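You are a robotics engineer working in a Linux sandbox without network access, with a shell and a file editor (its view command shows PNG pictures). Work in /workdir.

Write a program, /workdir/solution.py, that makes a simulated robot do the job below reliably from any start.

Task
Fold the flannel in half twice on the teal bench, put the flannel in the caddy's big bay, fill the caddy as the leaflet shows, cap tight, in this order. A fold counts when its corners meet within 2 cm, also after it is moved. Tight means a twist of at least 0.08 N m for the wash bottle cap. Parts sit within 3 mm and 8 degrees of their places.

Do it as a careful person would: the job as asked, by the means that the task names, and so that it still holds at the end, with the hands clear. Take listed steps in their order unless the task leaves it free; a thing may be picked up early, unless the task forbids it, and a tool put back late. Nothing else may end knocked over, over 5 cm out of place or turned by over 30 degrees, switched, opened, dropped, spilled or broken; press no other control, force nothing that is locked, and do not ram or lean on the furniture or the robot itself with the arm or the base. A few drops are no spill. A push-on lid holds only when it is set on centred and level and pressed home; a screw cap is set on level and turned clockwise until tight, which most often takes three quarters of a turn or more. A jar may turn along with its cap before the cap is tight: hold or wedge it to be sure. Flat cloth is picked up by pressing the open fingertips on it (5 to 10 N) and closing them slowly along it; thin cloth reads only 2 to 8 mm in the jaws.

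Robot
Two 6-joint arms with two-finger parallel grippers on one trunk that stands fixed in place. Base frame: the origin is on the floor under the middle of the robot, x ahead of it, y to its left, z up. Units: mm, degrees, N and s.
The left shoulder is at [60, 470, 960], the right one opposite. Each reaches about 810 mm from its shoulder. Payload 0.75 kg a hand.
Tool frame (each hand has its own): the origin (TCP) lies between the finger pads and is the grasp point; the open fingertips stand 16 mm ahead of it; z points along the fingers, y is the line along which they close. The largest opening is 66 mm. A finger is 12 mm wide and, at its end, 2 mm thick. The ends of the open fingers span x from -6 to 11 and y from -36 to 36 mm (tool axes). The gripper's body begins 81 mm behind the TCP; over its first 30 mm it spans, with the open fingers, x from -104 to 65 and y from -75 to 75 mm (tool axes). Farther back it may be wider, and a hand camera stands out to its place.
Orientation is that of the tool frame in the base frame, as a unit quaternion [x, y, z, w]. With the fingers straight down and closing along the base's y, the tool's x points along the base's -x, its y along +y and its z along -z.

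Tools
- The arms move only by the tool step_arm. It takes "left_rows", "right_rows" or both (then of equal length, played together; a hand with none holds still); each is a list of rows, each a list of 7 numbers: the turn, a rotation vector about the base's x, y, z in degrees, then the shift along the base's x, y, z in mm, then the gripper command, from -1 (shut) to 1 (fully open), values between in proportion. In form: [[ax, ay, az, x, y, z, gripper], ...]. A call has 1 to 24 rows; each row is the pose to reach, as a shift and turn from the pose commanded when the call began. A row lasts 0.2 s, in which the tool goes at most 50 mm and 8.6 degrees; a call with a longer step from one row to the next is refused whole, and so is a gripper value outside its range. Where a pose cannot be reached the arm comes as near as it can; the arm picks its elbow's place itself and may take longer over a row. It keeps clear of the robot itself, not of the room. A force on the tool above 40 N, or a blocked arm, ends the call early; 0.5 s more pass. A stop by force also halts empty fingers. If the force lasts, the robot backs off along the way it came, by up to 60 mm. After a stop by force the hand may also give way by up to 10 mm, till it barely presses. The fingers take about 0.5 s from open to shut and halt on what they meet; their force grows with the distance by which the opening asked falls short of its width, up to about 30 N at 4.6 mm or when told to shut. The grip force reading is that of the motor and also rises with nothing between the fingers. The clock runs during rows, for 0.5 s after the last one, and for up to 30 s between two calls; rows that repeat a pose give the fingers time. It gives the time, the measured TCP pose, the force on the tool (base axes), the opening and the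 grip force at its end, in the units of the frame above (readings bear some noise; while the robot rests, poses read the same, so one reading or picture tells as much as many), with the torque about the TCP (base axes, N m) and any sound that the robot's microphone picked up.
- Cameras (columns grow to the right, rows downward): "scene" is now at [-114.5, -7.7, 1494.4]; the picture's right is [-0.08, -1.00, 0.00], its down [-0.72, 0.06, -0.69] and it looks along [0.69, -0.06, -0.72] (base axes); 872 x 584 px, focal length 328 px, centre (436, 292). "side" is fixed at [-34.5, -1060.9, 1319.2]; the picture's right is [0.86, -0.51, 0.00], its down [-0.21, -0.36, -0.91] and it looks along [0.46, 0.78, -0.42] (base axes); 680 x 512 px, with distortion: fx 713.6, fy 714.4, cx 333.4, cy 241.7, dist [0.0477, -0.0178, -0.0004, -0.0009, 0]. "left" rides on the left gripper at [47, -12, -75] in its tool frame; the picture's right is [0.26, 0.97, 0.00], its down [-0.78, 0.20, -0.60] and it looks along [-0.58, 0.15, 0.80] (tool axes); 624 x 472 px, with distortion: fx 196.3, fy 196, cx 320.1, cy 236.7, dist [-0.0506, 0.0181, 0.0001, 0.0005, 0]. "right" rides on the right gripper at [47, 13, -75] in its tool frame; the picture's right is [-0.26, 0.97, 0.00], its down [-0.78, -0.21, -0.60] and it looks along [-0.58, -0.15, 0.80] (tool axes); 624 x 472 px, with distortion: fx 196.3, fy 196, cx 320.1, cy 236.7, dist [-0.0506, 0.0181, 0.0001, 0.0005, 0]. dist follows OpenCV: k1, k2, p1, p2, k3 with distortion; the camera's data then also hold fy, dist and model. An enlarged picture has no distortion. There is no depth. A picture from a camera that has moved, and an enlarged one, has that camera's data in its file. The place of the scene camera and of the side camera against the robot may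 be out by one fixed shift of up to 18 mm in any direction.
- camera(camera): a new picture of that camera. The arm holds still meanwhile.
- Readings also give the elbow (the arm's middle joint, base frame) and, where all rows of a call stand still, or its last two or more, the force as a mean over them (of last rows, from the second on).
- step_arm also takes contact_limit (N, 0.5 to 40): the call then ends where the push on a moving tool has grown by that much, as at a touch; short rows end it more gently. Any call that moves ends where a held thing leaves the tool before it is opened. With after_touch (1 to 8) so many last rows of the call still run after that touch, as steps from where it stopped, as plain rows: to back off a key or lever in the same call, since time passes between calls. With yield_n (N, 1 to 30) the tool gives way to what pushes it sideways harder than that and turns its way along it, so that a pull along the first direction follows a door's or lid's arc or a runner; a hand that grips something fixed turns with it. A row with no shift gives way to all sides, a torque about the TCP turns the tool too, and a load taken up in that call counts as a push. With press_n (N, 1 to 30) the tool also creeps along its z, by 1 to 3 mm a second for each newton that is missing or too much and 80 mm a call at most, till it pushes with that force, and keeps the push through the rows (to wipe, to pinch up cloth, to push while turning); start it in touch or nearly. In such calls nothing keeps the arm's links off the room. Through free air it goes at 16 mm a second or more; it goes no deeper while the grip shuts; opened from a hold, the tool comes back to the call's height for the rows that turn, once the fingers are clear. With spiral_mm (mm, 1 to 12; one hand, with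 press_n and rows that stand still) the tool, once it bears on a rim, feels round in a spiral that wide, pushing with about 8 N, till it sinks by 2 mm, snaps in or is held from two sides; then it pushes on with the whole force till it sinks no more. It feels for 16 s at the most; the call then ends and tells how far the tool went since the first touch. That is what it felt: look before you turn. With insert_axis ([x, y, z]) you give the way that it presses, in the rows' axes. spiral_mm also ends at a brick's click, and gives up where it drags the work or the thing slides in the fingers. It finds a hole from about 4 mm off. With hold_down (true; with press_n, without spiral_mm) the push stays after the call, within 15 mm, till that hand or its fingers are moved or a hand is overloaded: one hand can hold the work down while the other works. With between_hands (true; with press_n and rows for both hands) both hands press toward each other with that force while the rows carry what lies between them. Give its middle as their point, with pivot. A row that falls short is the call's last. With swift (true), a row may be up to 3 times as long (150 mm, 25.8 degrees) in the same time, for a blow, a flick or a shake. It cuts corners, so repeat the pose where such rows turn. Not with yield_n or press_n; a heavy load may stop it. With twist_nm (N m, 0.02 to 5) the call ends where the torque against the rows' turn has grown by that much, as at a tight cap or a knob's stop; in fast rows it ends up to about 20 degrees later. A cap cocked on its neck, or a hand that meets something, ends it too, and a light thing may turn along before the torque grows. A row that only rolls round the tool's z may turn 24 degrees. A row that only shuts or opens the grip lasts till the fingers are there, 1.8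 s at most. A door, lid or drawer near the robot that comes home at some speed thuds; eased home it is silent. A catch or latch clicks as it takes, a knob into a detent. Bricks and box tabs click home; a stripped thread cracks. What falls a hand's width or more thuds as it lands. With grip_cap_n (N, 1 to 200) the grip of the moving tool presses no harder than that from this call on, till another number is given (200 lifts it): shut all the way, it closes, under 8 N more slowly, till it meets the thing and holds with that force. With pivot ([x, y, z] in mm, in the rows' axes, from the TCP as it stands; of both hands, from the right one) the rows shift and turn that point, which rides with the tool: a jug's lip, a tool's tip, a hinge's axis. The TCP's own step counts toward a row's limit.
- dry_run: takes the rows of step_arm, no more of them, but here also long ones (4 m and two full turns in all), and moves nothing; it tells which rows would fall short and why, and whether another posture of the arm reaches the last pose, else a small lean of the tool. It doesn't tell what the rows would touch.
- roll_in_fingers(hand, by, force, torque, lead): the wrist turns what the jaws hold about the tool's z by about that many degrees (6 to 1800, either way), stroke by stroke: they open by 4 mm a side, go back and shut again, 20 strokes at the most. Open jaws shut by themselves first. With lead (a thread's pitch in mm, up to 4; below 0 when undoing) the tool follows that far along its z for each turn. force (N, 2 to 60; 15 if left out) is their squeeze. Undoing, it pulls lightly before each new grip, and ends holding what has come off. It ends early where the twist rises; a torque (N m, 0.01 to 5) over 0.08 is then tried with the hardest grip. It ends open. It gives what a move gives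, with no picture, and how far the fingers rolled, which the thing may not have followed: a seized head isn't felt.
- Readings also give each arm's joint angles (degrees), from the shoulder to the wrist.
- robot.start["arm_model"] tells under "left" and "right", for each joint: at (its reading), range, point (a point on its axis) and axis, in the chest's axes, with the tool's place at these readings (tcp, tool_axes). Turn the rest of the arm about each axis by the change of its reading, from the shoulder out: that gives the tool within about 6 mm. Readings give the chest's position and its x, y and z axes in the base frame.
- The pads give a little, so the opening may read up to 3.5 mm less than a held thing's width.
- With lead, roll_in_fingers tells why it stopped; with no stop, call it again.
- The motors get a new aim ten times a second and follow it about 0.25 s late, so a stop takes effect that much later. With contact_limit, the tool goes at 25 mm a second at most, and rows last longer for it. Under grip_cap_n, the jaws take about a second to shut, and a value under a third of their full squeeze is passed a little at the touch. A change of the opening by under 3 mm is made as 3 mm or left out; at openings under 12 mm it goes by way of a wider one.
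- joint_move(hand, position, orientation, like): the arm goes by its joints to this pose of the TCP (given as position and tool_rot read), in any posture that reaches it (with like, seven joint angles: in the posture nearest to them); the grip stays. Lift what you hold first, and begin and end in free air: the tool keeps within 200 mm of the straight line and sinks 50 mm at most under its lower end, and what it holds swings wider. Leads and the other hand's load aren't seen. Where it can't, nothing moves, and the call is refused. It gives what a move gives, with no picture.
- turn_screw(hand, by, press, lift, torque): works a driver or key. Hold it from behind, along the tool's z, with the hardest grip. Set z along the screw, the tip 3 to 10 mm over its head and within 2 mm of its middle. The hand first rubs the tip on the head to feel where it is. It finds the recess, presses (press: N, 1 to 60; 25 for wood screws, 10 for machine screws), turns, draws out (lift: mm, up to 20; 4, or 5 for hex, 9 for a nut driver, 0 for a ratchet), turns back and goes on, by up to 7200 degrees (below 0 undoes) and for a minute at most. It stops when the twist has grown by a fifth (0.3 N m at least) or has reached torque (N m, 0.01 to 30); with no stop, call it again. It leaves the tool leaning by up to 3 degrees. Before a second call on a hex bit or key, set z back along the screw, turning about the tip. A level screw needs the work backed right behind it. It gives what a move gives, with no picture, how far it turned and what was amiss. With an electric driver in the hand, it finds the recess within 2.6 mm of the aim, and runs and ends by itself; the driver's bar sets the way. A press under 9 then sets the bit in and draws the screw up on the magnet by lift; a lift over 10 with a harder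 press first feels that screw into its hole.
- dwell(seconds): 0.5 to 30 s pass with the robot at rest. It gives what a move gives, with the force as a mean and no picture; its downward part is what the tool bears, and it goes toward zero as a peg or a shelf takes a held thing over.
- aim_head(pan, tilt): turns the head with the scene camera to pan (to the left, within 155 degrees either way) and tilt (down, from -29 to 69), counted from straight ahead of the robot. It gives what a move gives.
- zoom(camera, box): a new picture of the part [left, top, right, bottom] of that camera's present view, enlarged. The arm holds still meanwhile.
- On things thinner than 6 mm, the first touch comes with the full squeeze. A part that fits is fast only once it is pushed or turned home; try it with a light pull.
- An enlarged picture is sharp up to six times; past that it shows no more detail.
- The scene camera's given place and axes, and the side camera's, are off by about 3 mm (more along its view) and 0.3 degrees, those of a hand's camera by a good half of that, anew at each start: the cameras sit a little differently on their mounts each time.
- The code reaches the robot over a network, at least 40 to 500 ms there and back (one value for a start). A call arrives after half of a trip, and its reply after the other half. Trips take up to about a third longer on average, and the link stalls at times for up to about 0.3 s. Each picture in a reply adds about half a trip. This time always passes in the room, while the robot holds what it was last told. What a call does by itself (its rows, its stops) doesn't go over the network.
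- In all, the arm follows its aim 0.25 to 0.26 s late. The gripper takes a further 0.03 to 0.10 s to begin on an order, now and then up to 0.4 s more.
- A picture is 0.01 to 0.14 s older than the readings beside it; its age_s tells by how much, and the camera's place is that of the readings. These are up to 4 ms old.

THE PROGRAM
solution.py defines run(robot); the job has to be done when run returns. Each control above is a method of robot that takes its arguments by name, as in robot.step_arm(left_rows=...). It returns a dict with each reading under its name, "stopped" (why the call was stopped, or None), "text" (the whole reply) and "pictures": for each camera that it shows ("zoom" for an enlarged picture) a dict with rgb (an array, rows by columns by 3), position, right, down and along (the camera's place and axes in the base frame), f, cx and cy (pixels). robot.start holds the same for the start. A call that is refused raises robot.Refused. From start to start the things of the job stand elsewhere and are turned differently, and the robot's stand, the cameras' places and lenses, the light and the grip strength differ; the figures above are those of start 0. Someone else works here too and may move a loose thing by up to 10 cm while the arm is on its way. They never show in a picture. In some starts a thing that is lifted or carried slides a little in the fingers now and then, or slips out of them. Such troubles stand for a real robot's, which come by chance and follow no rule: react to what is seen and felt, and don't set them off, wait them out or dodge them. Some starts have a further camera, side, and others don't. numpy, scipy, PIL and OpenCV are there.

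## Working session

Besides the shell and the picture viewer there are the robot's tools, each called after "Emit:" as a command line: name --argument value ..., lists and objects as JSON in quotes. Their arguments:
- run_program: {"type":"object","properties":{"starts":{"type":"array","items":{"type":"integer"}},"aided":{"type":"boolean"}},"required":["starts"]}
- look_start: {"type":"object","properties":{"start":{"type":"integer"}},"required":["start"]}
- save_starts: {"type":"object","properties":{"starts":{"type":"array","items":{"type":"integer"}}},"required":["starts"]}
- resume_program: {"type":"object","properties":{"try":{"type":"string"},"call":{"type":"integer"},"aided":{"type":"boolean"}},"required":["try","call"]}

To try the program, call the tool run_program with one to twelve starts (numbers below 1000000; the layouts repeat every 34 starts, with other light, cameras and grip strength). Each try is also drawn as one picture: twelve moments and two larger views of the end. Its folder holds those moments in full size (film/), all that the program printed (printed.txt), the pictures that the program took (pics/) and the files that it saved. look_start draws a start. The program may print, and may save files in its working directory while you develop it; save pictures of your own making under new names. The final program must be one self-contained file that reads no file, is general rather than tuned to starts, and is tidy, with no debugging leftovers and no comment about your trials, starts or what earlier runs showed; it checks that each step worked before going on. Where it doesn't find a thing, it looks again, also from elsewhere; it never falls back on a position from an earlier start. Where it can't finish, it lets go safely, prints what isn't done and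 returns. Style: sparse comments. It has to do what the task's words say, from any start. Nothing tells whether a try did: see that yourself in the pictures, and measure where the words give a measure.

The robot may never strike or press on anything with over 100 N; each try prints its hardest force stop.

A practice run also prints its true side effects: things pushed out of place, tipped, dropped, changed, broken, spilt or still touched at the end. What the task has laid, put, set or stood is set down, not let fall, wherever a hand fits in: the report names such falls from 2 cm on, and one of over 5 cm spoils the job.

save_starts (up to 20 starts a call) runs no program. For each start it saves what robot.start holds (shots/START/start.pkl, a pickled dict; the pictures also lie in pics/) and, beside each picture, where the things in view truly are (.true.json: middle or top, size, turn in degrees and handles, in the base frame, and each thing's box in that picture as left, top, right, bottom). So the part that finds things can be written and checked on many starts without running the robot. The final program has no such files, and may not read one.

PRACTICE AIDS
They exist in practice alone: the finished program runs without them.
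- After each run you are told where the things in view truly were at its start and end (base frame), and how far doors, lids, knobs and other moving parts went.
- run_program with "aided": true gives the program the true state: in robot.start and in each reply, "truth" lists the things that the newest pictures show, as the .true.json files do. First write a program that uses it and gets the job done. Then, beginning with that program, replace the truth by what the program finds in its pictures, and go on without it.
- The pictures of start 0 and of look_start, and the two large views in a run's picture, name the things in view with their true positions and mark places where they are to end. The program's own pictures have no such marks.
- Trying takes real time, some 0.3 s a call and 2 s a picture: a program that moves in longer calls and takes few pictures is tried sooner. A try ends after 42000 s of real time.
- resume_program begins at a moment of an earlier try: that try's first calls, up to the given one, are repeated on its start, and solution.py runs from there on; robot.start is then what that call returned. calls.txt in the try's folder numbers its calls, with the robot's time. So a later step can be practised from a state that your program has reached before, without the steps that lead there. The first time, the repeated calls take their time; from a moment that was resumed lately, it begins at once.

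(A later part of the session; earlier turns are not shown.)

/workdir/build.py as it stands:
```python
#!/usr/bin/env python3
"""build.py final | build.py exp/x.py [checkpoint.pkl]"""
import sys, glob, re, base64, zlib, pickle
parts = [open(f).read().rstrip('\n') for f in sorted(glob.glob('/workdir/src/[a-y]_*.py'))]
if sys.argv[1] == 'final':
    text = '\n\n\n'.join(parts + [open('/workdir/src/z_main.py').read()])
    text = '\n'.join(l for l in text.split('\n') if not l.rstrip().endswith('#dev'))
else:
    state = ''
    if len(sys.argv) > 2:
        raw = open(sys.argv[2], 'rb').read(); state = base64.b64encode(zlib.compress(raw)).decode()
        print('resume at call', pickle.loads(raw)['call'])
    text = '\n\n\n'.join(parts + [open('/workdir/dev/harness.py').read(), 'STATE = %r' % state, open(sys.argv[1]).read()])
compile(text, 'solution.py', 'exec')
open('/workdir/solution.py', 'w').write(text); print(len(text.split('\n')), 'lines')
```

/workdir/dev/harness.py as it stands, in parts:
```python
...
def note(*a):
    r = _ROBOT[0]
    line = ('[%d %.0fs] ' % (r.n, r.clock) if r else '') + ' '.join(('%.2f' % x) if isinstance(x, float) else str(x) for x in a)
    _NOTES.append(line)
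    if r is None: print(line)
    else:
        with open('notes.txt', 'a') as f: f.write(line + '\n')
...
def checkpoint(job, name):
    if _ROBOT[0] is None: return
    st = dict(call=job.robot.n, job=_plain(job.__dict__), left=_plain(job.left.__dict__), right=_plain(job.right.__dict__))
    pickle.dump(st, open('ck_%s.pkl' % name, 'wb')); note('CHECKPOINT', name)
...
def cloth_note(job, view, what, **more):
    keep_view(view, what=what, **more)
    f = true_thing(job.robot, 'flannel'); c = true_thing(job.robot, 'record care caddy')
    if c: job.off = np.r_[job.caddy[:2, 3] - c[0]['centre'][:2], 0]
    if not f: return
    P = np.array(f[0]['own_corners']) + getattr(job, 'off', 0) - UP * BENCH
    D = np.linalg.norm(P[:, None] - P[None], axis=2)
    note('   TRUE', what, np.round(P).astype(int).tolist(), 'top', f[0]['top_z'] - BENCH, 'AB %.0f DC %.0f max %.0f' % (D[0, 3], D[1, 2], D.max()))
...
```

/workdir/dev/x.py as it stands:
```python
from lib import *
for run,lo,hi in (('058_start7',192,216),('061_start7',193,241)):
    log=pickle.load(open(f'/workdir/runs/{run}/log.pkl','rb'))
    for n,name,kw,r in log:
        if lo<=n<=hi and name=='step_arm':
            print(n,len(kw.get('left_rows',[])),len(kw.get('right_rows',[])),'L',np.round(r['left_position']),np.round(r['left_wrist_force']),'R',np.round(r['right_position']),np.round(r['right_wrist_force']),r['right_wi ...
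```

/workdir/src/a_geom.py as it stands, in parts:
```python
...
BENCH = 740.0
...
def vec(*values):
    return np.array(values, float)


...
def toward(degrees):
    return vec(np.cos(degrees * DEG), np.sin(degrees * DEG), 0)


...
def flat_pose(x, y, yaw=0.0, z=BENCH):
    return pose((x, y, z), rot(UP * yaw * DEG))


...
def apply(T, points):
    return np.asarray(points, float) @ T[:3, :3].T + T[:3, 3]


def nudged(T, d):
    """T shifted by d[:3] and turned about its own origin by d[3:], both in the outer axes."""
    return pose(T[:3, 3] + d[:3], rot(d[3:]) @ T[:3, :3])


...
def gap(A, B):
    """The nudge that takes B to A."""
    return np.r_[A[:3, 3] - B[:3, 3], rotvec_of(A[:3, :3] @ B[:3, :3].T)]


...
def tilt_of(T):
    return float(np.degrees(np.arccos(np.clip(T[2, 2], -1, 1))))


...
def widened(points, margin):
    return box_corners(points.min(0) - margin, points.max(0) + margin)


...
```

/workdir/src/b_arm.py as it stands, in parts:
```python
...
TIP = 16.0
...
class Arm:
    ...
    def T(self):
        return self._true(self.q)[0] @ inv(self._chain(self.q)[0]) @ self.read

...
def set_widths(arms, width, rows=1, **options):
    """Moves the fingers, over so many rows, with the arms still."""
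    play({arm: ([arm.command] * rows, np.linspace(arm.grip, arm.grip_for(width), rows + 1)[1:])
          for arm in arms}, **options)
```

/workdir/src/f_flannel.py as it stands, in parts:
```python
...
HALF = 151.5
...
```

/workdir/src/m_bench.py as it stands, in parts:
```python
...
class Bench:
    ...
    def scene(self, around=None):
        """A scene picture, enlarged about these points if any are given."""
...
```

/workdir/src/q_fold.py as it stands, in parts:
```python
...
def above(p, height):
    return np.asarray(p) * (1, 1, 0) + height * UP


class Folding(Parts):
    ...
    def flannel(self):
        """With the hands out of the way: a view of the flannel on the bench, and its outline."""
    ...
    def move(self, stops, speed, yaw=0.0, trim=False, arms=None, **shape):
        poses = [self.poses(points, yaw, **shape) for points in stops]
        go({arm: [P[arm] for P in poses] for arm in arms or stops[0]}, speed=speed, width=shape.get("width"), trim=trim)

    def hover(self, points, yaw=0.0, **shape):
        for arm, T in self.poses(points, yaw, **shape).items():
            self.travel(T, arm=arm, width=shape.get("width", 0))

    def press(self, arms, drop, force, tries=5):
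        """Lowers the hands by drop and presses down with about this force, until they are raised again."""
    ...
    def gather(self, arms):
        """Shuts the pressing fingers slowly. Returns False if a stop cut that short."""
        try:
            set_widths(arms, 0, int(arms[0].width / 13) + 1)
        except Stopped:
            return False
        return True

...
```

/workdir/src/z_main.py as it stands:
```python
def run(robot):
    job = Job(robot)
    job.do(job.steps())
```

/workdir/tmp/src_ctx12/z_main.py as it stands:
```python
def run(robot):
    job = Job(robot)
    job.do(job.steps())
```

```bash
cd /workdir/dev; for s in 58 81 62 82; do echo == $s; grep -E "TRUE|STOP|TROUBLE|SOUND|CHECK" ../runs/104_start$s/notes.txt | grep -v part | cut -c1-190; done; ls ../runs/104_start58 | head -30; cat corners.py
```

```text
== 58
[31 50s] CHECKPOINT cal
[32 50s]    TRUE flannel [[210, 385, 1], [301, 98, 1], [592, 184, 1], [501, 472, 3]] top 4.00 AB 304 DC 303 max 432
[41 65s]    TRUE flannel [[275, 448, 1], [297, 146, 1], [600, 162, 1], [579, 464, 3]] top 3.00 AB 304 DC 303 max 433
[49 82s]    TRUE flannel [[269, 410, 1], [303, 109, 1], [605, 139, 1], [569, 439, 3]] top 3.00 AB 301 DC 303 max 432
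[66 113s]    TRUE over [[394, 378, 12], [401, 81, 12], [448, 76, 1], [441, 378, 3]] top 27.00 AB 48 DC 49 max 307
[71 119s]    TRUE over [[389, 381, 13], [403, 84, 11], [445, 76, 1], [442, 377, 3]] top 27.00 AB 54 DC 44 max 310
[76 125s]    TRUE over [[391, 382, 12], [406, 86, 13], [445, 75, 1], [444, 375, 3]] top 29.00 AB 54 DC 42 max 312
[76 125s] CHECKPOINT over1
[81 132s]    TRUE unrolled [[445, 378, 6], [446, 84, 14], [445, 74, 1], [444, 376, 2]] top 15.00 AB 5 DC 16 max 304
[81 132s] CHECKPOINT fold1
[86 144s]    TRUE flannel [[445, 378, 6], [446, 84, 14], [445, 74, 1], [444, 376, 2]] top 15.00 AB 5 DC 16 max 304
[93 166s] CHECKPOINT turned
[98 178s]    TRUE flannel [[604, 87, 9], [308, 79, 13], [299, 81, 1], [599, 88, 2]] top 15.00 AB 9 DC 15 max 305
[116 215s]    TRUE over [[447, 67, 3], [418, 78, 45], [413, 81, 15], [442, 69, 1]] top 45.00 AB 6 DC 31 max 52
[121 221s]    TRUE over [[447, 67, 3], [395, 78, 49], [391, 79, 18], [442, 69, 2]] top 49.00 AB 5 DC 31 max 70
[126 227s]    TRUE over [[447, 67, 5], [377, 78, 46], [372, 78, 16], [442, 69, 2]] top 46.00 AB 6 DC 30 max 82
[131 234s]    TRUE over [[447, 67, 4], [382, 82, 47], [377, 82, 17], [442, 69, 2]] top 47.00 AB 6 DC 30 max 79
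[136 240s]    TRUE over [[447, 67, 5], [367, 81, 47], [363, 81, 17], [442, 69, 2]] top 47.00 AB 6 DC 30 max 91
[136 240s] CHECKPOINT over2
[142 247s]    TRUE unrolled [[499, 71, 3], [435, 77, 19], [406, 87, 7], [493, 72, 1]] top 42.00 AB 6 DC 33 max 94
[142 247s] CHECKPOINT fold2
[147 260s]    TRUE flannel [[499, 71, 3], [435, 74, 18], [406, 85, 8], [493, 72, 1]] top 31.00 AB 6 DC 33 max 94
[148 260s]    TRUE packet [[499, 71, 3], [435, 74, 18], [406, 85, 8], [493, 72, 1]] top 31.00 AB 6 DC 33 max 94
[165 299s]    TRUE packet [[503, 196, 3], [476, 136, 19], [468, 113, 7], [500, 190, 2]] top 33.00 AB 7 DC 27 max 90
[169 307s]    TRUE patted [[503, 196, 3], [479, 138, 23], [468, 112, 7], [500, 190, 1]] top 33.00 AB 7 DC 32 max 91
[176 317s]    TRUE packet [[503, 196, 3], [477, 136, 21], [468, 112, 7], [500, 190, 1]] top 32.00 AB 7 DC 29 max 91
[196 357s]    TRUE packet [[522, 217, 3], [499, 153, 22], [492, 129, 7], [519, 210, 2]] top 33.00 AB 8 DC 29 max 93
[196 357s] CHECKPOINT beside
[208 391s] CHECKPOINT draped
[214 396s]    TRUE pressed [[522, 103, 6], [477, 58, 44], [497, 36, 41], [520, 96, 2]] top 49.00 AB 8 DC 30 max 80
[222 414s]    TRUE packet [[520, 11, 11], [502, -50, 33], [499, -85, 18], [517, 4, 10]] top 36.00 AB 8 DC 38 max 99
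[222 414s] CHECKPOINT inside
[230 431s]    TRUE packet [[521, 27, 16], [504, -25, 28], [494, -67, 15], [517, 25, 10]] top 37.00 AB 7 DC 45 max 98
[234 440s]    TRUE patted [[522, 27, 9], [506, -24, 24], [494, -67, 15], [517, 25, 8]] top 37.00 AB 5 DC 46 max 98
[241 452s]    TRUE packet [[522, 32, 11], [505, -21, 26], [494, -64, 15], [516, 30, 9]] top 37.00 AB 7 DC 46 max 100
[241 452s] CHECKPOINT stowed
[366 628s] CHECKPOINT capon
[404 722s] STOP stopped in row 11 (right hand): the torque grew by the amount asked; the commanded pose is now the measured one
[404 722s] STOPPED stopped in row 11 (right hand): the torque grew by the amount asked; the commanded pose is now the measured one
[411 731s] STOP stopped in row 5 (right hand): the torque grew by the amount asked; the commanded pose is now the measured one
[411 731s] STOPPED stopped in row 5 (right hand): the torque grew by the amount asked; the commanded pose is now the measured one
[418 740s]    TRUE packet [[522, 32, 11], [505, -21, 26], [494, -64, 15], [516, 30, 9]] top 37.00 AB 7 DC 46 max 100
== 81
[31 57s] CHECKPOINT cal
[32 57s]    TRUE flannel [[224, 346, 1], [281, 50, 1], [580, 100, 1], [523, 397, 3]] top 4.00 AB 303 DC 303 max 433
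[40 73s]    TRUE flannel [[280, 394, 1], [279, 92, 1], [582, 88, 1], [583, 387, 2]] top 3.00 AB 303 DC 303 max 430
[56 107s]    TRUE over [[393, 378, 13], [402, 82, 9], [444, 79, 1], [449, 380, 3]] top 26.00 AB 57 DC 43 max 304
[61 114s]    TRUE over [[379, 384, 14], [400, 90, 10], [441, 77, 1], [449, 378, 3]] top 29.00 AB 71 DC 44 max 313
[66 121s]    TRUE over [[375, 383, 14], [391, 87, 8], [447, 81, 1], [449, 378, 3]] top 26.00 AB 75 DC 57 max 311
[66 121s] CHECKPOINT over1
[71 130s]    TRUE unrolled [[462, 376, 2], [428, 93, 18], [444, 77, 1], [463, 374, 1]] top 18.00 AB 2 DC 28 max 300
[71 130s] CHECKPOINT fold1
[76 143s]    TRUE flannel [[462, 376, 2], [428, 93, 18], [444, 77, 1], [463, 374, 1]] top 18.00 AB 2 DC 28 max 300
[83 168s] CHECKPOINT turned
[88 181s]    TRUE flannel [[578, 98, 2], [292, 108, 15], [286, 85, 1], [576, 97, 1]] top 17.00 AB 2 DC 28 max 292
[106 213s]    TRUE over [[439, 53, 4], [415, 96, 27], [404, 72, 16], [444, 67, 2]] top 38.00 AB 15 DC 29 max 54
[111 220s]    TRUE over [[440, 53, 3], [407, 95, 28], [397, 70, 17], [444, 68, 3]] top 39.00 AB 16 DC 29 max 59
[116 228s]    TRUE over [[440, 54, 1], [400, 94, 28], [389, 70, 17], [444, 68, 1]] top 38.00 AB 15 DC 29 max 63
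[121 235s]    TRUE over [[440, 53, 2], [397, 94, 28], [385, 70, 18], [444, 68, 1]] top 38.00 AB 16 DC 29 max 65
[121 235s] CHECKPOINT over2
[127 244s]    TRUE unrolled [[439, 50, 1], [446, 88, 3], [444, 62, 23], [442, 66, 1]] top 23.00 AB 16 DC 33 max 39
[127 244s] CHECKPOINT fold2
[132 258s]    TRUE flannel [[439, 50, 1], [446, 88, 3], [444, 62, 23], [442, 66, 1]] top 23.00 AB 16 DC 33 max 39
[133 258s]    TRUE packet [[439, 50, 1], [446, 88, 3], [444, 62, 23], [442, 66, 1]] top 23.00 AB 16 DC 33 max 39
[153 307s]    TRUE packet [[472, 181, 1], [436, 191, 3], [462, 186, 23], [457, 186, 1]] top 23.00 AB 16 DC 33 max 37
[157 315s]    TRUE patted [[474, 179, 1], [437, 190, 2], [467, 188, 13], [458, 185, 0]] top 17.00 AB 17 DC 32 max 39
[164 327s]    TRUE packet [[474, 179, 1], [438, 190, 2], [465, 185, 22], [458, 185, 1]] top 22.00 AB 17 DC 34 max 38
[181 370s]    TRUE packet [[522, 213, 1], [485, 218, 2], [512, 217, 22], [506, 216, 1]] top 22.00 AB 16 DC 34 max 37
[181 370s] CHECKPOINT beside
[193 404s] CHECKPOINT draped
[199 410s]    TRUE pressed [[522, 97, 1], [484, 102, 1], [513, 105, 14], [505, 99, 1]] top 41.00 AB 17 DC 32 max 38
[207 430s]    TRUE packet [[529, -14, 9], [509, 11, 9], [518, -10, 27], [514, -15, 9]] top 27.00 AB 15 DC 29 max 32
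[207 430s] CHECKPOINT inside
[217 452s]    TRUE packet [[523, 28, 10], [486, 30, 19], [512, 24, 29], [509, 27, 9]] top 33.00 AB 14 DC 28 max 38
[221 461s]    TRUE patted [[525, 26, 9], [488, 31, 18], [514, 27, 19], [511, 25, 8]] top 31.00 AB 14 DC 26 max 38
[228 475s]    TRUE packet [[523, 30, 10], [486, 33, 19], [513, 29, 27], [509, 28, 9]] top 33.00 AB 14 DC 28 max 38
[228 475s] CHECKPOINT stowed
[363 703s] CHECKPOINT capon
[395 801s] STOP stopped in row 11 (right hand): the torque grew by the amount asked; the commanded pose is now the measured one
[395 801s] STOPPED stopped in row 11 (right hand): the torque grew by the amount asked; the commanded pose is now the measured one
[403 812s] STOP stopped in row 4 (right hand): the torque grew by the amount asked; the commanded pose is now the measured one
[403 812s] STOPPED stopped in row 4 (right hand): the torque grew by the amount asked; the commanded pose is now the measured one
[410 822s]    TRUE packet [[523, 30, 10], [486, 33, 19], [514, 29, 27], [509, 28, 9]] top 33.00 AB 14 DC 29 max 38
== 62
[31 53s] CHECKPOINT cal
[32 53s]    TRUE flannel [[318, 248, 1], [360, -51, 1], [661, -16, 1], [620, 284, 3]] top 4.00 AB 304 DC 303 max 433
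[50 87s]    TRUE over [[420, 268, 9], [432, -22, 14], [474, -30, 1], [470, 271, 3]] top 28.00 AB 50 DC 45 max 303
[55 93s]    TRUE over [[407, 272, 11], [431, -16, 15], [474, -30, 1], [470, 271, 3]] top 28.00 AB 64 DC 47 max 310
[55 93s] CHECKPOINT over1
[61 102s]    TRUE unrolled [[466, 272, 10], [471, -16, 13], [474, -30, 1], [470, 271, 2]] top 16.00 AB 9 DC 19 max 302
[61 102s] CHECKPOINT fold1
[66 115s]    TRUE flannel [[466, 272, 10], [471, -16, 13], [474, -30, 1], [470, 271, 2]] top 16.00 AB 9 DC 19 max 302
[73 139s] CHECKPOINT turned
[78 152s]    TRUE flannel [[644, -15, 10], [354, -20, 13], [341, -23, 1], [641, -18, 2]] top 15.00 AB 9 DC 18 max 303
[88 171s] STOP stopped in row 2 (left hand): the held thing left the tool; the commanded pose is now the measured one
[88 171s] STOPPED stopped in row 2 (left hand): the held thing left the tool; the commanded pose is now the measured one
[107 199s]    TRUE over [[475, -18, 5], [441, -15, 44], [435, -18, 15], [470, -19, 2]] top 44.00 AB 6 DC 30 max 52
[112 206s]    TRUE over [[475, -18, 3], [443, -17, 44], [437, -20, 15], [470, -19, 2]] top 44.00 AB 5 DC 30 max 52
[112 206s] CHECKPOINT over2
[117 214s]    TRUE unrolled [[475, -19, 2], [481, -20, 3], [461, -21, 24], [469, -20, 1]] top 24.00 AB 6 DC 29 max 29
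[117 214s] CHECKPOINT fold2
[124 229s]    TRUE flannel [[475, -19, 2], [481, -20, 3], [461, -21, 24], [469, -20, 1]] top 24.00 AB 6 DC 29 max 29
[125 229s]    TRUE packet [[475, -20, 2], [481, -21, 3], [461, -22, 24], [469, -21, 1]] top 24.00 AB 6 DC 29 max 29
[142 271s]    TRUE packet [[481, 103, 2], [483, 109, 3], [484, 90, 23], [481, 97, 1]] top 24.00 AB 6 DC 28 max 28
[146 279s]    TRUE patted [[482, 103, 1], [484, 108, 2], [487, 97, 12], [482, 97, 0]] top 24.00 AB 6 DC 15 max 15
[153 292s]    TRUE packet [[482, 103, 2], [484, 108, 3], [484, 91, 22], [481, 97, 1]] top 24.00 AB 6 DC 25 max 25
[171 334s]    TRUE packet [[577, 120, 2], [578, 125, 3], [582, 110, 22], [578, 114, 1]] top 24.00 AB 6 DC 25 max 25
[171 334s] CHECKPOINT beside
[183 364s] CHECKPOINT draped
[189 370s]    TRUE pressed [[576, 8, 2], [577, 13, 3], [581, 1, 17], [576, 2, 1]] top 45.00 AB 6 DC 19 max 19
[197 390s]    TRUE packet [[607, -91, 9], [607, -91, 11], [613, -111, 30], [608, -102, 9]] top 34.00 AB 11 DC 28 max 30
[197 390s] CHECKPOINT inside
[207 409s]    TRUE packet [[605, -76, 9], [603, -76, 11], [609, -92, 38], [605, -79, 11]] top 38.00 AB 4 DC 32 max 33
[211 419s]    TRUE patted [[602, -76, 9], [602, -76, 11], [610, -81, 20], [606, -79, 9]] top 33.00 AB 5 DC 13 max 14
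[218 431s]    TRUE packet [[603, -76, 9], [603, -76, 11], [611, -87, 30], [606, -79, 11]] top 33.00 AB 5 DC 23 max 25
[218 431s] CHECKPOINT stowed
[268 510s] STOP stopped in row 4 (right hand): the held thing left the tool; the commanded pose is now the measured one
[268 510s] STOPPED stopped in row 4 (right hand): the held thing left the tool; the commanded pose is now the measured one
[365 649s] CHECKPOINT capon
[399 748s] STOP stopped in row 14 (right hand): the torque grew by the amount asked; the commanded pose is now the measured one
[399 748s] STOPPED stopped in row 14 (right hand): the torque grew by the amount asked; the commanded pose is now the measured one
[406 758s] STOP stopped in row 4 (right hand): the torque grew by the amount asked; the commanded pose is now the measured one
[406 758s] STOPPED stopped in row 4 (right hand): the torque grew by the amount asked; the commanded pose is now the measured one
[413 767s]    TRUE packet [[603, -75, 9], [603, -75, 11], [611, -85, 30], [606, -78, 11]] top 33.00 AB 5 DC 23 max 25
== 82
[31 48s] CHECKPOINT cal
[32 48s]    TRUE flannel [[260, 272, 1], [382, -4, 1], [662, 113, 4], [541, 389, 3]] top 7.00 AB 304 DC 303 max 432
[41 63s]    TRUE flannel [[279, 295, 1], [378, 8, 1], [662, 113, 4], [569, 385, 3]] top 12.00 AB 304 DC 303 max 424
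[60 95s]    TRUE over [[394, 281, 15], [396, -17, 14], [444, -21, 1], [445, 280, 2]] top 28.00 AB 53 DC 50 max 306
[65 101s]    TRUE over [[387, 283, 16], [392, -14, 13], [444, -21, 1], [445, 280, 2]] top 28.00 AB 60 DC 54 max 310
[65 101s] CHECKPOINT over1
[71 108s]    TRUE unrolled [[435, 281, 18], [423, -4, 23], [443, -22, 1], [445, 280, 2]] top 23.00 AB 19 DC 35 max 304
[71 108s] CHECKPOINT fold1
[76 120s]    TRUE flannel [[435, 281, 18], [423, -4, 23], [443, -22, 1], [445, 280, 2]] top 23.00 AB 19 DC 35 max 304
[83 143s] CHECKPOINT turned
[88 156s]    TRUE flannel [[603, -1, 17], [314, 9, 17], [301, -17, 1], [601, -8, 2]] top 17.00 AB 17 DC 33 max 303
[97 172s] STOP stopped in row 1 (left hand): the held thing left the tool; the commanded pose is now the measured one
[97 172s] STOPPED stopped in row 1 (left hand): the held thing left the tool; the commanded pose is now the measured one
[104 186s] STOP stopped in row 3 (left hand): the held thing left the tool; the commanded pose is now the measured one
[104 186s] STOPPED stopped in row 3 (left hand): the held thing left the tool; the commanded pose is now the measured one
[111 194s] STOP stopped in row 2 (left hand): the held thing left the tool; the commanded pose is now the measured one
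[111 194s] STOPPED stopped in row 2 (left hand): the held thing left the tool; the commanded pose is now the measured one
[118 202s] STOP stopped in row 2 (left hand): the force on the tool passed its limit at 47 N (the readings are from after the stop); the commanded pose is now the measured one
[118 202s] STOPPED stopped in row 2 (left hand): the force on the tool passed its limit at 47 N (the readings are from after the stop); the commanded pose is now the measured one
[125 209s] STOP stopped in row 2 (left hand): the force on the tool passed its limit at 51 N (the readings are from after the stop); the commanded pose is now the measured one
[125 209s] STOPPED stopped in row 2 (left hand): the force on the tool passed its limit at 51 N (the readings are from after the stop); the commanded pose is now the measured one
[132 216s] STOP stopped in row 1 (left hand): the force on the tool passed its limit at 50 N (the readings are from after the stop); the commanded pose is now the measured one
[132 216s] STOPPED stopped in row 1 (left hand): the force on the tool passed its limit at 50 N (the readings are from after the stop); the commanded pose is now the measured one
[134 220s] TROUBLE Traceback (most recent call last):
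[143 236s]    TRUE flannel [[568, 13, 16], [285, 8, 23], [274, -20, 1], [565, 8, 2]] top 23.00 AB 15 DC 37 max 296
[164 270s]    TRUE over [[444, -37, 11], [412, 0, 43], [404, -26, 18], [443, -32, 2]] top 43.00 AB 10 DC 37 max 61
[164 270s] CHECKPOINT over2
[170 277s]    TRUE unrolled [[443, -39, 2], [460, -32, 1], [439, -35, 16], [442, -32, 1]] top 20.00 AB 7 DC 26 max 26
[170 277s] CHECKPOINT fold2
[175 289s]    TRUE flannel [[443, -39, 2], [460, -32, 1], [439, -35, 16], [442, -32, 1]] top 20.00 AB 7 DC 26 max 26
[176 289s]    TRUE packet [[443, -40, 2], [460, -33, 1], [439, -36, 16], [442, -33, 1]] top 20.00 AB 7 DC 26 max 26
[194 330s]    TRUE packet [[468, 94, 2], [463, 110, 1], [464, 90, 17], [462, 93, 1]] top 20.00 AB 6 DC 26 max 26
[198 338s]    TRUE patted [[469, 92, 2], [465, 109, 1], [466, 92, 6], [462, 92, 0]] top 21.00 AB 7 DC 18 max 18
[205 349s]    TRUE packet [[469, 92, 2], [464, 109, 1], [464, 89, 17], [462, 92, 1]] top 20.00 AB 7 DC 26 max 26
[223 390s]    TRUE packet [[583, 117, 2], [577, 134, 1], [579, 114, 16], [577, 116, 1]] top 23.00 AB 6 DC 25 max 25
[223 390s] CHECKPOINT beside
[235 422s] CHECKPOINT draped
[239 426s]    TRUE pressed [[583, 5, 3], [578, 22, 1], [580, 6, 6], [576, 4, 1]] top 44.00 AB 7 DC 17 max 18
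[247 445s]    TRUE packet [[589, -98, 10], [581, -79, 9], [589, -105, 21], [581, -99, 9]] top 35.00 AB 8 DC 30 max 30
[247 445s] CHECKPOINT inside
[256 462s]    TRUE packet [[586, -80, 10], [580, -67, 9], [584, -86, 24], [578, -81, 9]] top 35.00 AB 8 DC 25 max 25
[260 470s]    TRUE patted [[586, -80, 9], [580, -67, 9], [586, -85, 16], [578, -81, 9]] top 35.00 AB 8 DC 20 max 20
[267 482s]    TRUE packet [[586, -80, 10], [580, -67, 9], [585, -85, 21], [578, -81, 9]] top 35.00 AB 8 DC 22 max 22
[267 482s] CHECKPOINT stowed
[394 656s] CHECKPOINT capon
[424 747s] STOP stopped in row 14 (right hand): the torque grew by the amount asked; the commanded pose is now the measured one
[424 747s] STOPPED stopped in row 14 (right hand): the torque grew by the amount asked; the commanded pose is now the measured one
[431 756s] STOP stopped in row 4 (right hand): the torque grew by the amount asked; the commanded pose is now the measured one
[431 756s] STOPPED stopped in row 4 (right hand): the torque grew by the amount asked; the commanded pose is now the measured one
[438 764s]    TRUE packet [[586, -79, 10], [580, -66, 9], [585, -84, 21], [578, -80, 9]] top 35.00 AB 8 DC 22 max 22
calls.txt
ck_beside.pkl
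ck_cal.pkl
ck_capon.pkl
ck_draped.pkl
ck_fold1.pkl
ck_fold2.pkl
ck_inside.pkl
ck_over1.pkl
ck_over2.pkl
ck_part1.pkl
ck_part2.pkl
ck_part3.pkl
ck_part4.pkl
ck_part5.pkl
ck_part6.pkl
ck_stowed.pkl
ck_turned.pkl
film
film.png
log.pkl
notes.txt
pics
printed.txt
solution.py
view_032.pkl
view_041.pkl
view_049.pkl
view_053.pkl
view_054.pkl
"""corners.py RUN_start ...: true corners relative to B, in the cloth's frame (p: outward along fold-1 direction, q: outward along fold-2 direction, z)"""
from lib import *
import re,ast
for spec in sys.argv[1:]:
    r,s=spec.split('_'); d=run_dir(int(r),int(s)); print('==',spec)
    for f in sorted(glob.glob(d+'/view_*.pkl')):
        k=pickle.load(open(f,'rb'))
        if k.get('what') not in ('flannel','packet','unrolled','pressed','patted','look'): continue
        t=[t for t in k.get('truth') or [] if t['name']=='flannel']
        if not t: continue
        t=t[0]; A,D,C,B=P=np.array(t['own_corners']); c=np.array(t['centre'])
        if norm(A-B)>150: continue
        if norm(B-C)>150:
            q=unit((B-C)*(1,1,0)); p=np.cross(q,UP); p*=np.sign(p@((B+C)/2-c))
            print(f[-7:-4],'%-9s'%k['what'],'A-B',np.round([(A-B)@p,(A-B)@q,A[2]-B[2]]).astype(int),' D-C',np.round([(D-C)@p,-(D-C)@q,D[2]-C[2]]).astype(int))
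        else:
            e=unit((P.mean(0)-c)*(1,1,0)); p=rot(UP*-45*DEG)@e; q=rot(UP*45*DEG)@e
            F=np.array([p,q,UP]); Dm=np.linalg.norm(P[:,None]-P[None],axis=2); D2=np.linalg.norm((P[:,None]-P[None])[...,:2],axis=2)
            print(f[-7:-4],'%-9s'%k['what'],*[n+str(np.round(F@(X-B)).astype(int)).replace('[','[ ').replace('  ',' ').ljust(15) for n,X in zip('ADC',(A,D,C))],'zB %.0f max %.0f (2d %.0f)'%(B[2]-BENCH,Dm.max(),D2.max()))
```

```bash
cd /workdir; cat src/f_flannel.py
```

```text
# ---------------------------------------------------------------- seeing the flannel

HALF = 151.5
SQUARE = np.array([[-1, 1, 0], [-1, -1, 0], [1, -1, 0], [1, 1, 0]], float)


def redness(view):
    way, strength, _ = tones(view)
    return strength * np.cos(way * DEG)


def cream(view, near):
    """How much each pixel looks like one of the flannel's cream lines."""
    way, _, light = tones(view)
    red, ridge = redness(view), light - cv2.GaussianBlur(light, (0, 0), 7 * view.scale(near))
    return (np.clip(np.minimum(red - 0.24, 0.66 - red) / 0.08, 0, 1) * np.clip(ridge / 0.12, 0, 1)
            * (way < -12) * ~view.hidden).astype(np.float32)


def flannel_points(view, low, high, height, least=0.45, step=1.0):
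    """The points of the bench's plan that the flannel covers within these bounds."""
    plan = Plan(low, high, step)
    red, valid = plan.warp(view, BENCH + height, redness(view))
    labels, count = ndimage.label(closed(ndimage.binary_opening((red > least) & valid), 7 / step))
    sizes = np.bincount(labels.ravel())[1:]
    points = plan.xy[labels == sizes.argmax() + 1] if count else np.zeros((0, 2))
    return np.c_[points, np.full(len(points), BENCH)]


class Outline:
    """The flannel's outline: its pose, half sizes, and corners from near left round by near right."""

    def __init__(self, points):
        middle, size, turn = cv2.minAreaRect(points[:, :2].astype(np.float32))
        local = apply(inv(flat_pose(*middle, wrap(turn, 90))), points)
        self.points, self.half = points, np.ptp(local, axis=0) / 2
        self.corners = points[(local @ SQUARE.T).argmax(0)]

    @property
    def yaw(self):
        near_left, near_right, far_right, far_left = self.corners
        return heading(far_left + far_right - near_left - near_right + np.cross(near_left + far_left - near_right - far_right, UP))

    @property
    def T(self):
        return flat_pose(*self.corners.mean(0)[:2], self.yaw)

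    def measures(self, short, long, within):
        return np.abs(2 * np.sort(self.half[:2]) - (short, long)).max() < within

    def complete(self):
        """Makes up, from the other three, a corner of the open flannel whose tip is hidden."""
        excess = self.corners.T @ (1, -1, 1, -1)
        for k in (0, 2):
            if excess @ unit(self.corners[k - 2] - self.corners[k]) > 3:
                self.corners[k] -= excess


def laid_on(ends, marks, T):
    """The level pose that lays two ends, which have the pose T within it, on these marks."""
    ends = apply(T, ends)
    turn = flat_pose(0, 0, heading(marks[0] - marks[1]) - heading(ends[0] - ends[1]), 0)
    return pose(marks.mean(0)) @ turn @ pose(-ends.mean(0))


def corner_in(view, guess, ahead, inward, height, inset, within):
    """Where the near edge and a side edge meet, going by their first centimetres; None if that does not show."""
    span = 40 + max(within, 30)
    points = flannel_points(view, guess - span, guess + span, height, step=0.7)
    if len(points) < 1000:
        return None
    a, b = points @ ahead, points @ inward
    tip = (a + b).argmin()
    near, side = a[np.abs(b - b[tip] - inset) < 6].min(), b[np.abs(a - a[tip] - 18) < 10].min()
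    corner = ahead * near + inward * side + UP * BENCH
    beside = corner + UP * height + np.array([inset * inward - 4 * ahead, 18 * ahead - 4 * inward])
    return corner if norm(corner - guess) < within and view.sees(view.project(beside)).all() else None


class Pattern:
    """The open flannel's corners and cream lines in its own frame. They show where a layer lies, either side up."""

    def __init__(self, view, outline):
        self.T = outline.T
        plan = Plan(outline.corners.min(0), outline.corners.max(0), 2.5)
        lines = plan.xy[plan.warp(view, BENCH + 2, cream(view, outline.T[:3, 3]))[0] > 0.6]
        self.corners = apply(inv(self.T), outline.corners)
        self.lines = apply(inv(self.T), np.c_[lines, np.full(len(lines), BENCH)])
        across = apply(inv(self.T), outline.points)
        across = across[np.abs(across[:, 0]) < 8, 1]
        self.middles = np.array([[0, across.max(), 0], [0, across.min(), 0]])

    def patch(self, low, high):
        lines = self.lines[((self.lines[:, :2] > low) & (self.lines[:, :2] < high)).all(1)]
        return lines[::len(lines) // 400 + 1]

    def find(self, view, guess, low, high, reach=22.0):
        """The pose, near guess, of the flat patch between these bounds, and how much of its lines shows there."""
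        points = apply(guess, self.patch(low, high))
        middle = points.mean(0)
        like = cv2.GaussianBlur(cream(view, middle), (0, 0), 1.5 * view.scale(middle))
        best, step = np.zeros(3), vec(reach, reach, 8 * DEG)
        for count in (6, 2, 2, 2, 2):
            step = step / count
            draws = best + lattice((-count,) * 3, (count,) * 3, 1) * step
            turned = (points - middle)[:, :2] @ (1, 1j) * np.exp(1j * draws[:, 2:]) + draws[:, :2] @ [[1], [1j]]
            pixels = view.project(middle + np.stack([turned.real, turned.imag, np.zeros(turned.shape)], -1))
            scores = (view.pick(like, pixels) * view.sees(pixels, 0)).mean(1)
            best = draws[scores.argmax()]
        return pose(middle + np.r_[best[:2], 0], rot(UP * best[2])) @ pose(-middle) @ guess, float(scores.max())
```

```bash
cd /workdir/dev; python3 corners.py 104_42 104_50 104_59 104_107 104_75 104_61 104_37 104_35 2>&1 | awk '/==/ || /flannel/ || /unrolled/ {print; next} {last=$0} ' | cut -c1-130
```

```text
== 104_42
077 unrolled  A-B [-3 -2 15]  D-C [-10  -9  16]
082 flannel   A-B [-3 -2 15]  D-C [-10  -9  16]
094 flannel   A-B [-2  0 13]  D-C [-9 -7 16]
124 unrolled  A[ 3 1 2]        D[ -4 8 4]       C[ -1 -6 13]     zB 1 max 17 (2d 14)
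129 flannel   A[ 3 1 2]        D[ -4 8 4]       C[ -1 -6 13]     zB 1 max 17 (2d 14)
== 104_50
054 unrolled  A-B [ 8 -3  5]  D-C [-5 -6 16]
059 flannel   A-B [ 8 -3  5]  D-C [-5 -6 16]
071 flannel   A-B [8 0 6]  D-C [-5 -5 15]
102 unrolled  A[ 7 3 1]        D[ 0 15 2]       C[ 3 1 14]       zB 1 max 19 (2d 15)
107 flannel   A[ 7 3 1]        D[ 0 15 2]       C[ 3 1 14]       zB 1 max 19 (2d 15)
== 104_59
066 unrolled  A-B [-5  4  6]  D-C [  0 -12  14]
071 flannel   A-B [-5  4  6]  D-C [  0 -12  14]
083 flannel   A-B [-7  7  7]  D-C [  0 -11  12]
113 unrolled  A[ -2 5 0]       D[ 0 11 1]       C[ -1 2 14]      zB 1 max 16 (2d 11)
118 flannel   A[ -2 5 0]       D[ 0 11 1]       C[ -1 2 14]      zB 1 max 16 (2d 11)
== 104_107
074 unrolled  A-B [1 1 9]  D-C [-6 -9 16]
079 flannel   A-B [1 1 9]  D-C [-6 -9 16]
091 flannel   A-B [-1  4  8]  D-C [-6 -8 15]
121 unrolled  A[ 1 4 1]        D[ -2 13 3]      C[ -2 2 17]      zB 1 max 18 (2d 13)
126 flannel   A[ 1 4 1]        D[ -2 13 3]      C[ -2 2 17]      zB 1 max 18 (2d 13)
== 104_75
071 unrolled  A-B [ 3 -1  6]  D-C [-7 -8 17]
076 flannel   A-B [ 3 -1  6]  D-C [-7 -8 17]
088 flannel   A-B [1 2 5]  D-C [-8 -5 16]
137 unrolled  A[ 2 1 2]        D[ -3 9 2]       C[ 3 -5 17]      zB 1 max 21 (2d 15)
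144 flannel   A[ 2 1 2]        D[ -3 9 2]       C[ 3 -5 17]      zB 1 max 21 (2d 15)
== 104_61
060 unrolled  A-B [2 0 7]  D-C [ 0 -8 12]
065 flannel   A-B [2 0 7]  D-C [ 0 -8 12]
079 flannel   A-B [1 3 7]  D-C [ 1 -8 12]
109 unrolled  A[ 3 3 2]        D[ -2 9 2]       C[ -15 -1 21]    zB 1 max 26 (2d 18)
114 flannel   A[ 3 3 2]        D[ -2 9 2]       C[ -15 -1 21]    zB 1 max 26 (2d 18)
== 104_37
073 unrolled  A-B [-5 -5 16]  D-C [ -8 -18  15]
078 flannel   A-B [-5 -5 16]  D-C [ -8 -18  15]
091 flannel   A-B [-3 -1 14]  D-C [-10 -16  15]
150 unrolled  A[ 3 0 2]        D[ -11  3 12]    C[  3 -17 20]    zB 1 max 26 (2d 24)
157 flannel   A[ 3 0 2]        D[ -11  3 12]    C[  3 -17 20]    zB 1 max 26 (2d 24)
== 104_35
076 unrolled  A-B [-7 -1 16]  D-C [-19 -12  16]
081 flannel   A-B [-7 -1 16]  D-C [-19 -12  16]
096 flannel   A-B [-6  2 15]  D-C [-21 -13  12]
131 unrolled  A[ 3 6 1]        D[ -15 21  0]    C[ -4 4 15]      zB 2 max 26 (2d 26)
136 flannel   A[ 3 6 1]        D[ -15 21  0]    C[ -4 4 14]      zB 2 max 26 (2d 26)
```

```bash
cd /workdir
cat > exp/m1.py <<'EOF'
def middle_pinch(job, outline, width, force, insets, arms=None):
    yaw, c = outline.yaw, outline.corners
    ahead = toward(yaw)
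    mids = {job.left: (c[0] + c[3]) / 2 + insets[0] * toward(yaw - 90), job.right: (c[1] + c[2]) / 2 + insets[1] * toward(yaw + 90)}
    mids = {a: mids[a] for a in arms or job.hands}
    at = lambda h: {arm: above(m - ahead * width / 2, h) for arm, m in mids.items()}
    job.hover(at(40), yaw, width=width)
    job.move([at(10)], 60, yaw, True, width=width)
    job.press(list(mids), 10, force)
    note('tips', [(a.side, apply(a.T, (4, 0, TIP)) - above(mids[a], BENCH), 180 - tilt_of(a.T), np.degrees(np.arcsin(a.T[2, 1]))) for a in mids])
    ok = job.gather(list(mids))
    note('shut', ok, job.left.width, job.right.width)
    return mids

def experiment(job):
    view, outline = job.flannel()
    x, y = job.caddy[:2, 3]
    end = flat_pose(x - 50, y + 103 + 25 + HALF, -3)
    spots = {job.left: vec(-60, 120, 0), job.right: vec(-60, -125, 0)}
    path = [nudged(outline.T, gap(end, outline.T) * s) for s in np.linspace(0, 1, 5)]
    at = lambda T, h: {arm: above(apply(T, s), h) for arm, s in spots.items()}
    job.hover(at(path[0], 40)); job.move([at(path[0], 12)], 80); job.press(spots, 11, 5)
    job.move([at(T, 1) for T in path[1:]], 60); job.move([at(path[-1], 50)], 80)
    view, outline = job.flannel()
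    checkpoint(job, 'placed')
    mids = middle_pinch(job, outline, 40, 6, (30, 30))
    yaw = outline.yaw
    look = lambda what: cloth_note(job, job.scene(widened(outline.corners, 60)), what)
    look('pinched')
    job.move([{a: above(m, h) for a, m in mids.items()} for h in (60, 160)], 80, yaw)
    look('lifted')
    at = lambda dx, h: {a: above(m + toward(0) * dx, h) for a, m in mids.items()}
    job.move([at(90, 155)], 80, yaw, dip=20)
    job.move([at(70, 120), at(20, 90), at(-40, 45)], 70, yaw, dip=30)
    look('half')
    job.move([at(-80, 8)], 70, yaw, dip=35)
    look('laid')
    set_widths(job.hands, 20, 2)
    job.move([at(-110, 20), at(-110, 60)], 60, yaw, dip=35, width=20)
    job.flannel()
    checkpoint(job, 'fold1')
EOF
./build.py exp/m1.py runs/104_start62/ck_cal.pkl
```

```text
resume at call 31
2365 lines
```

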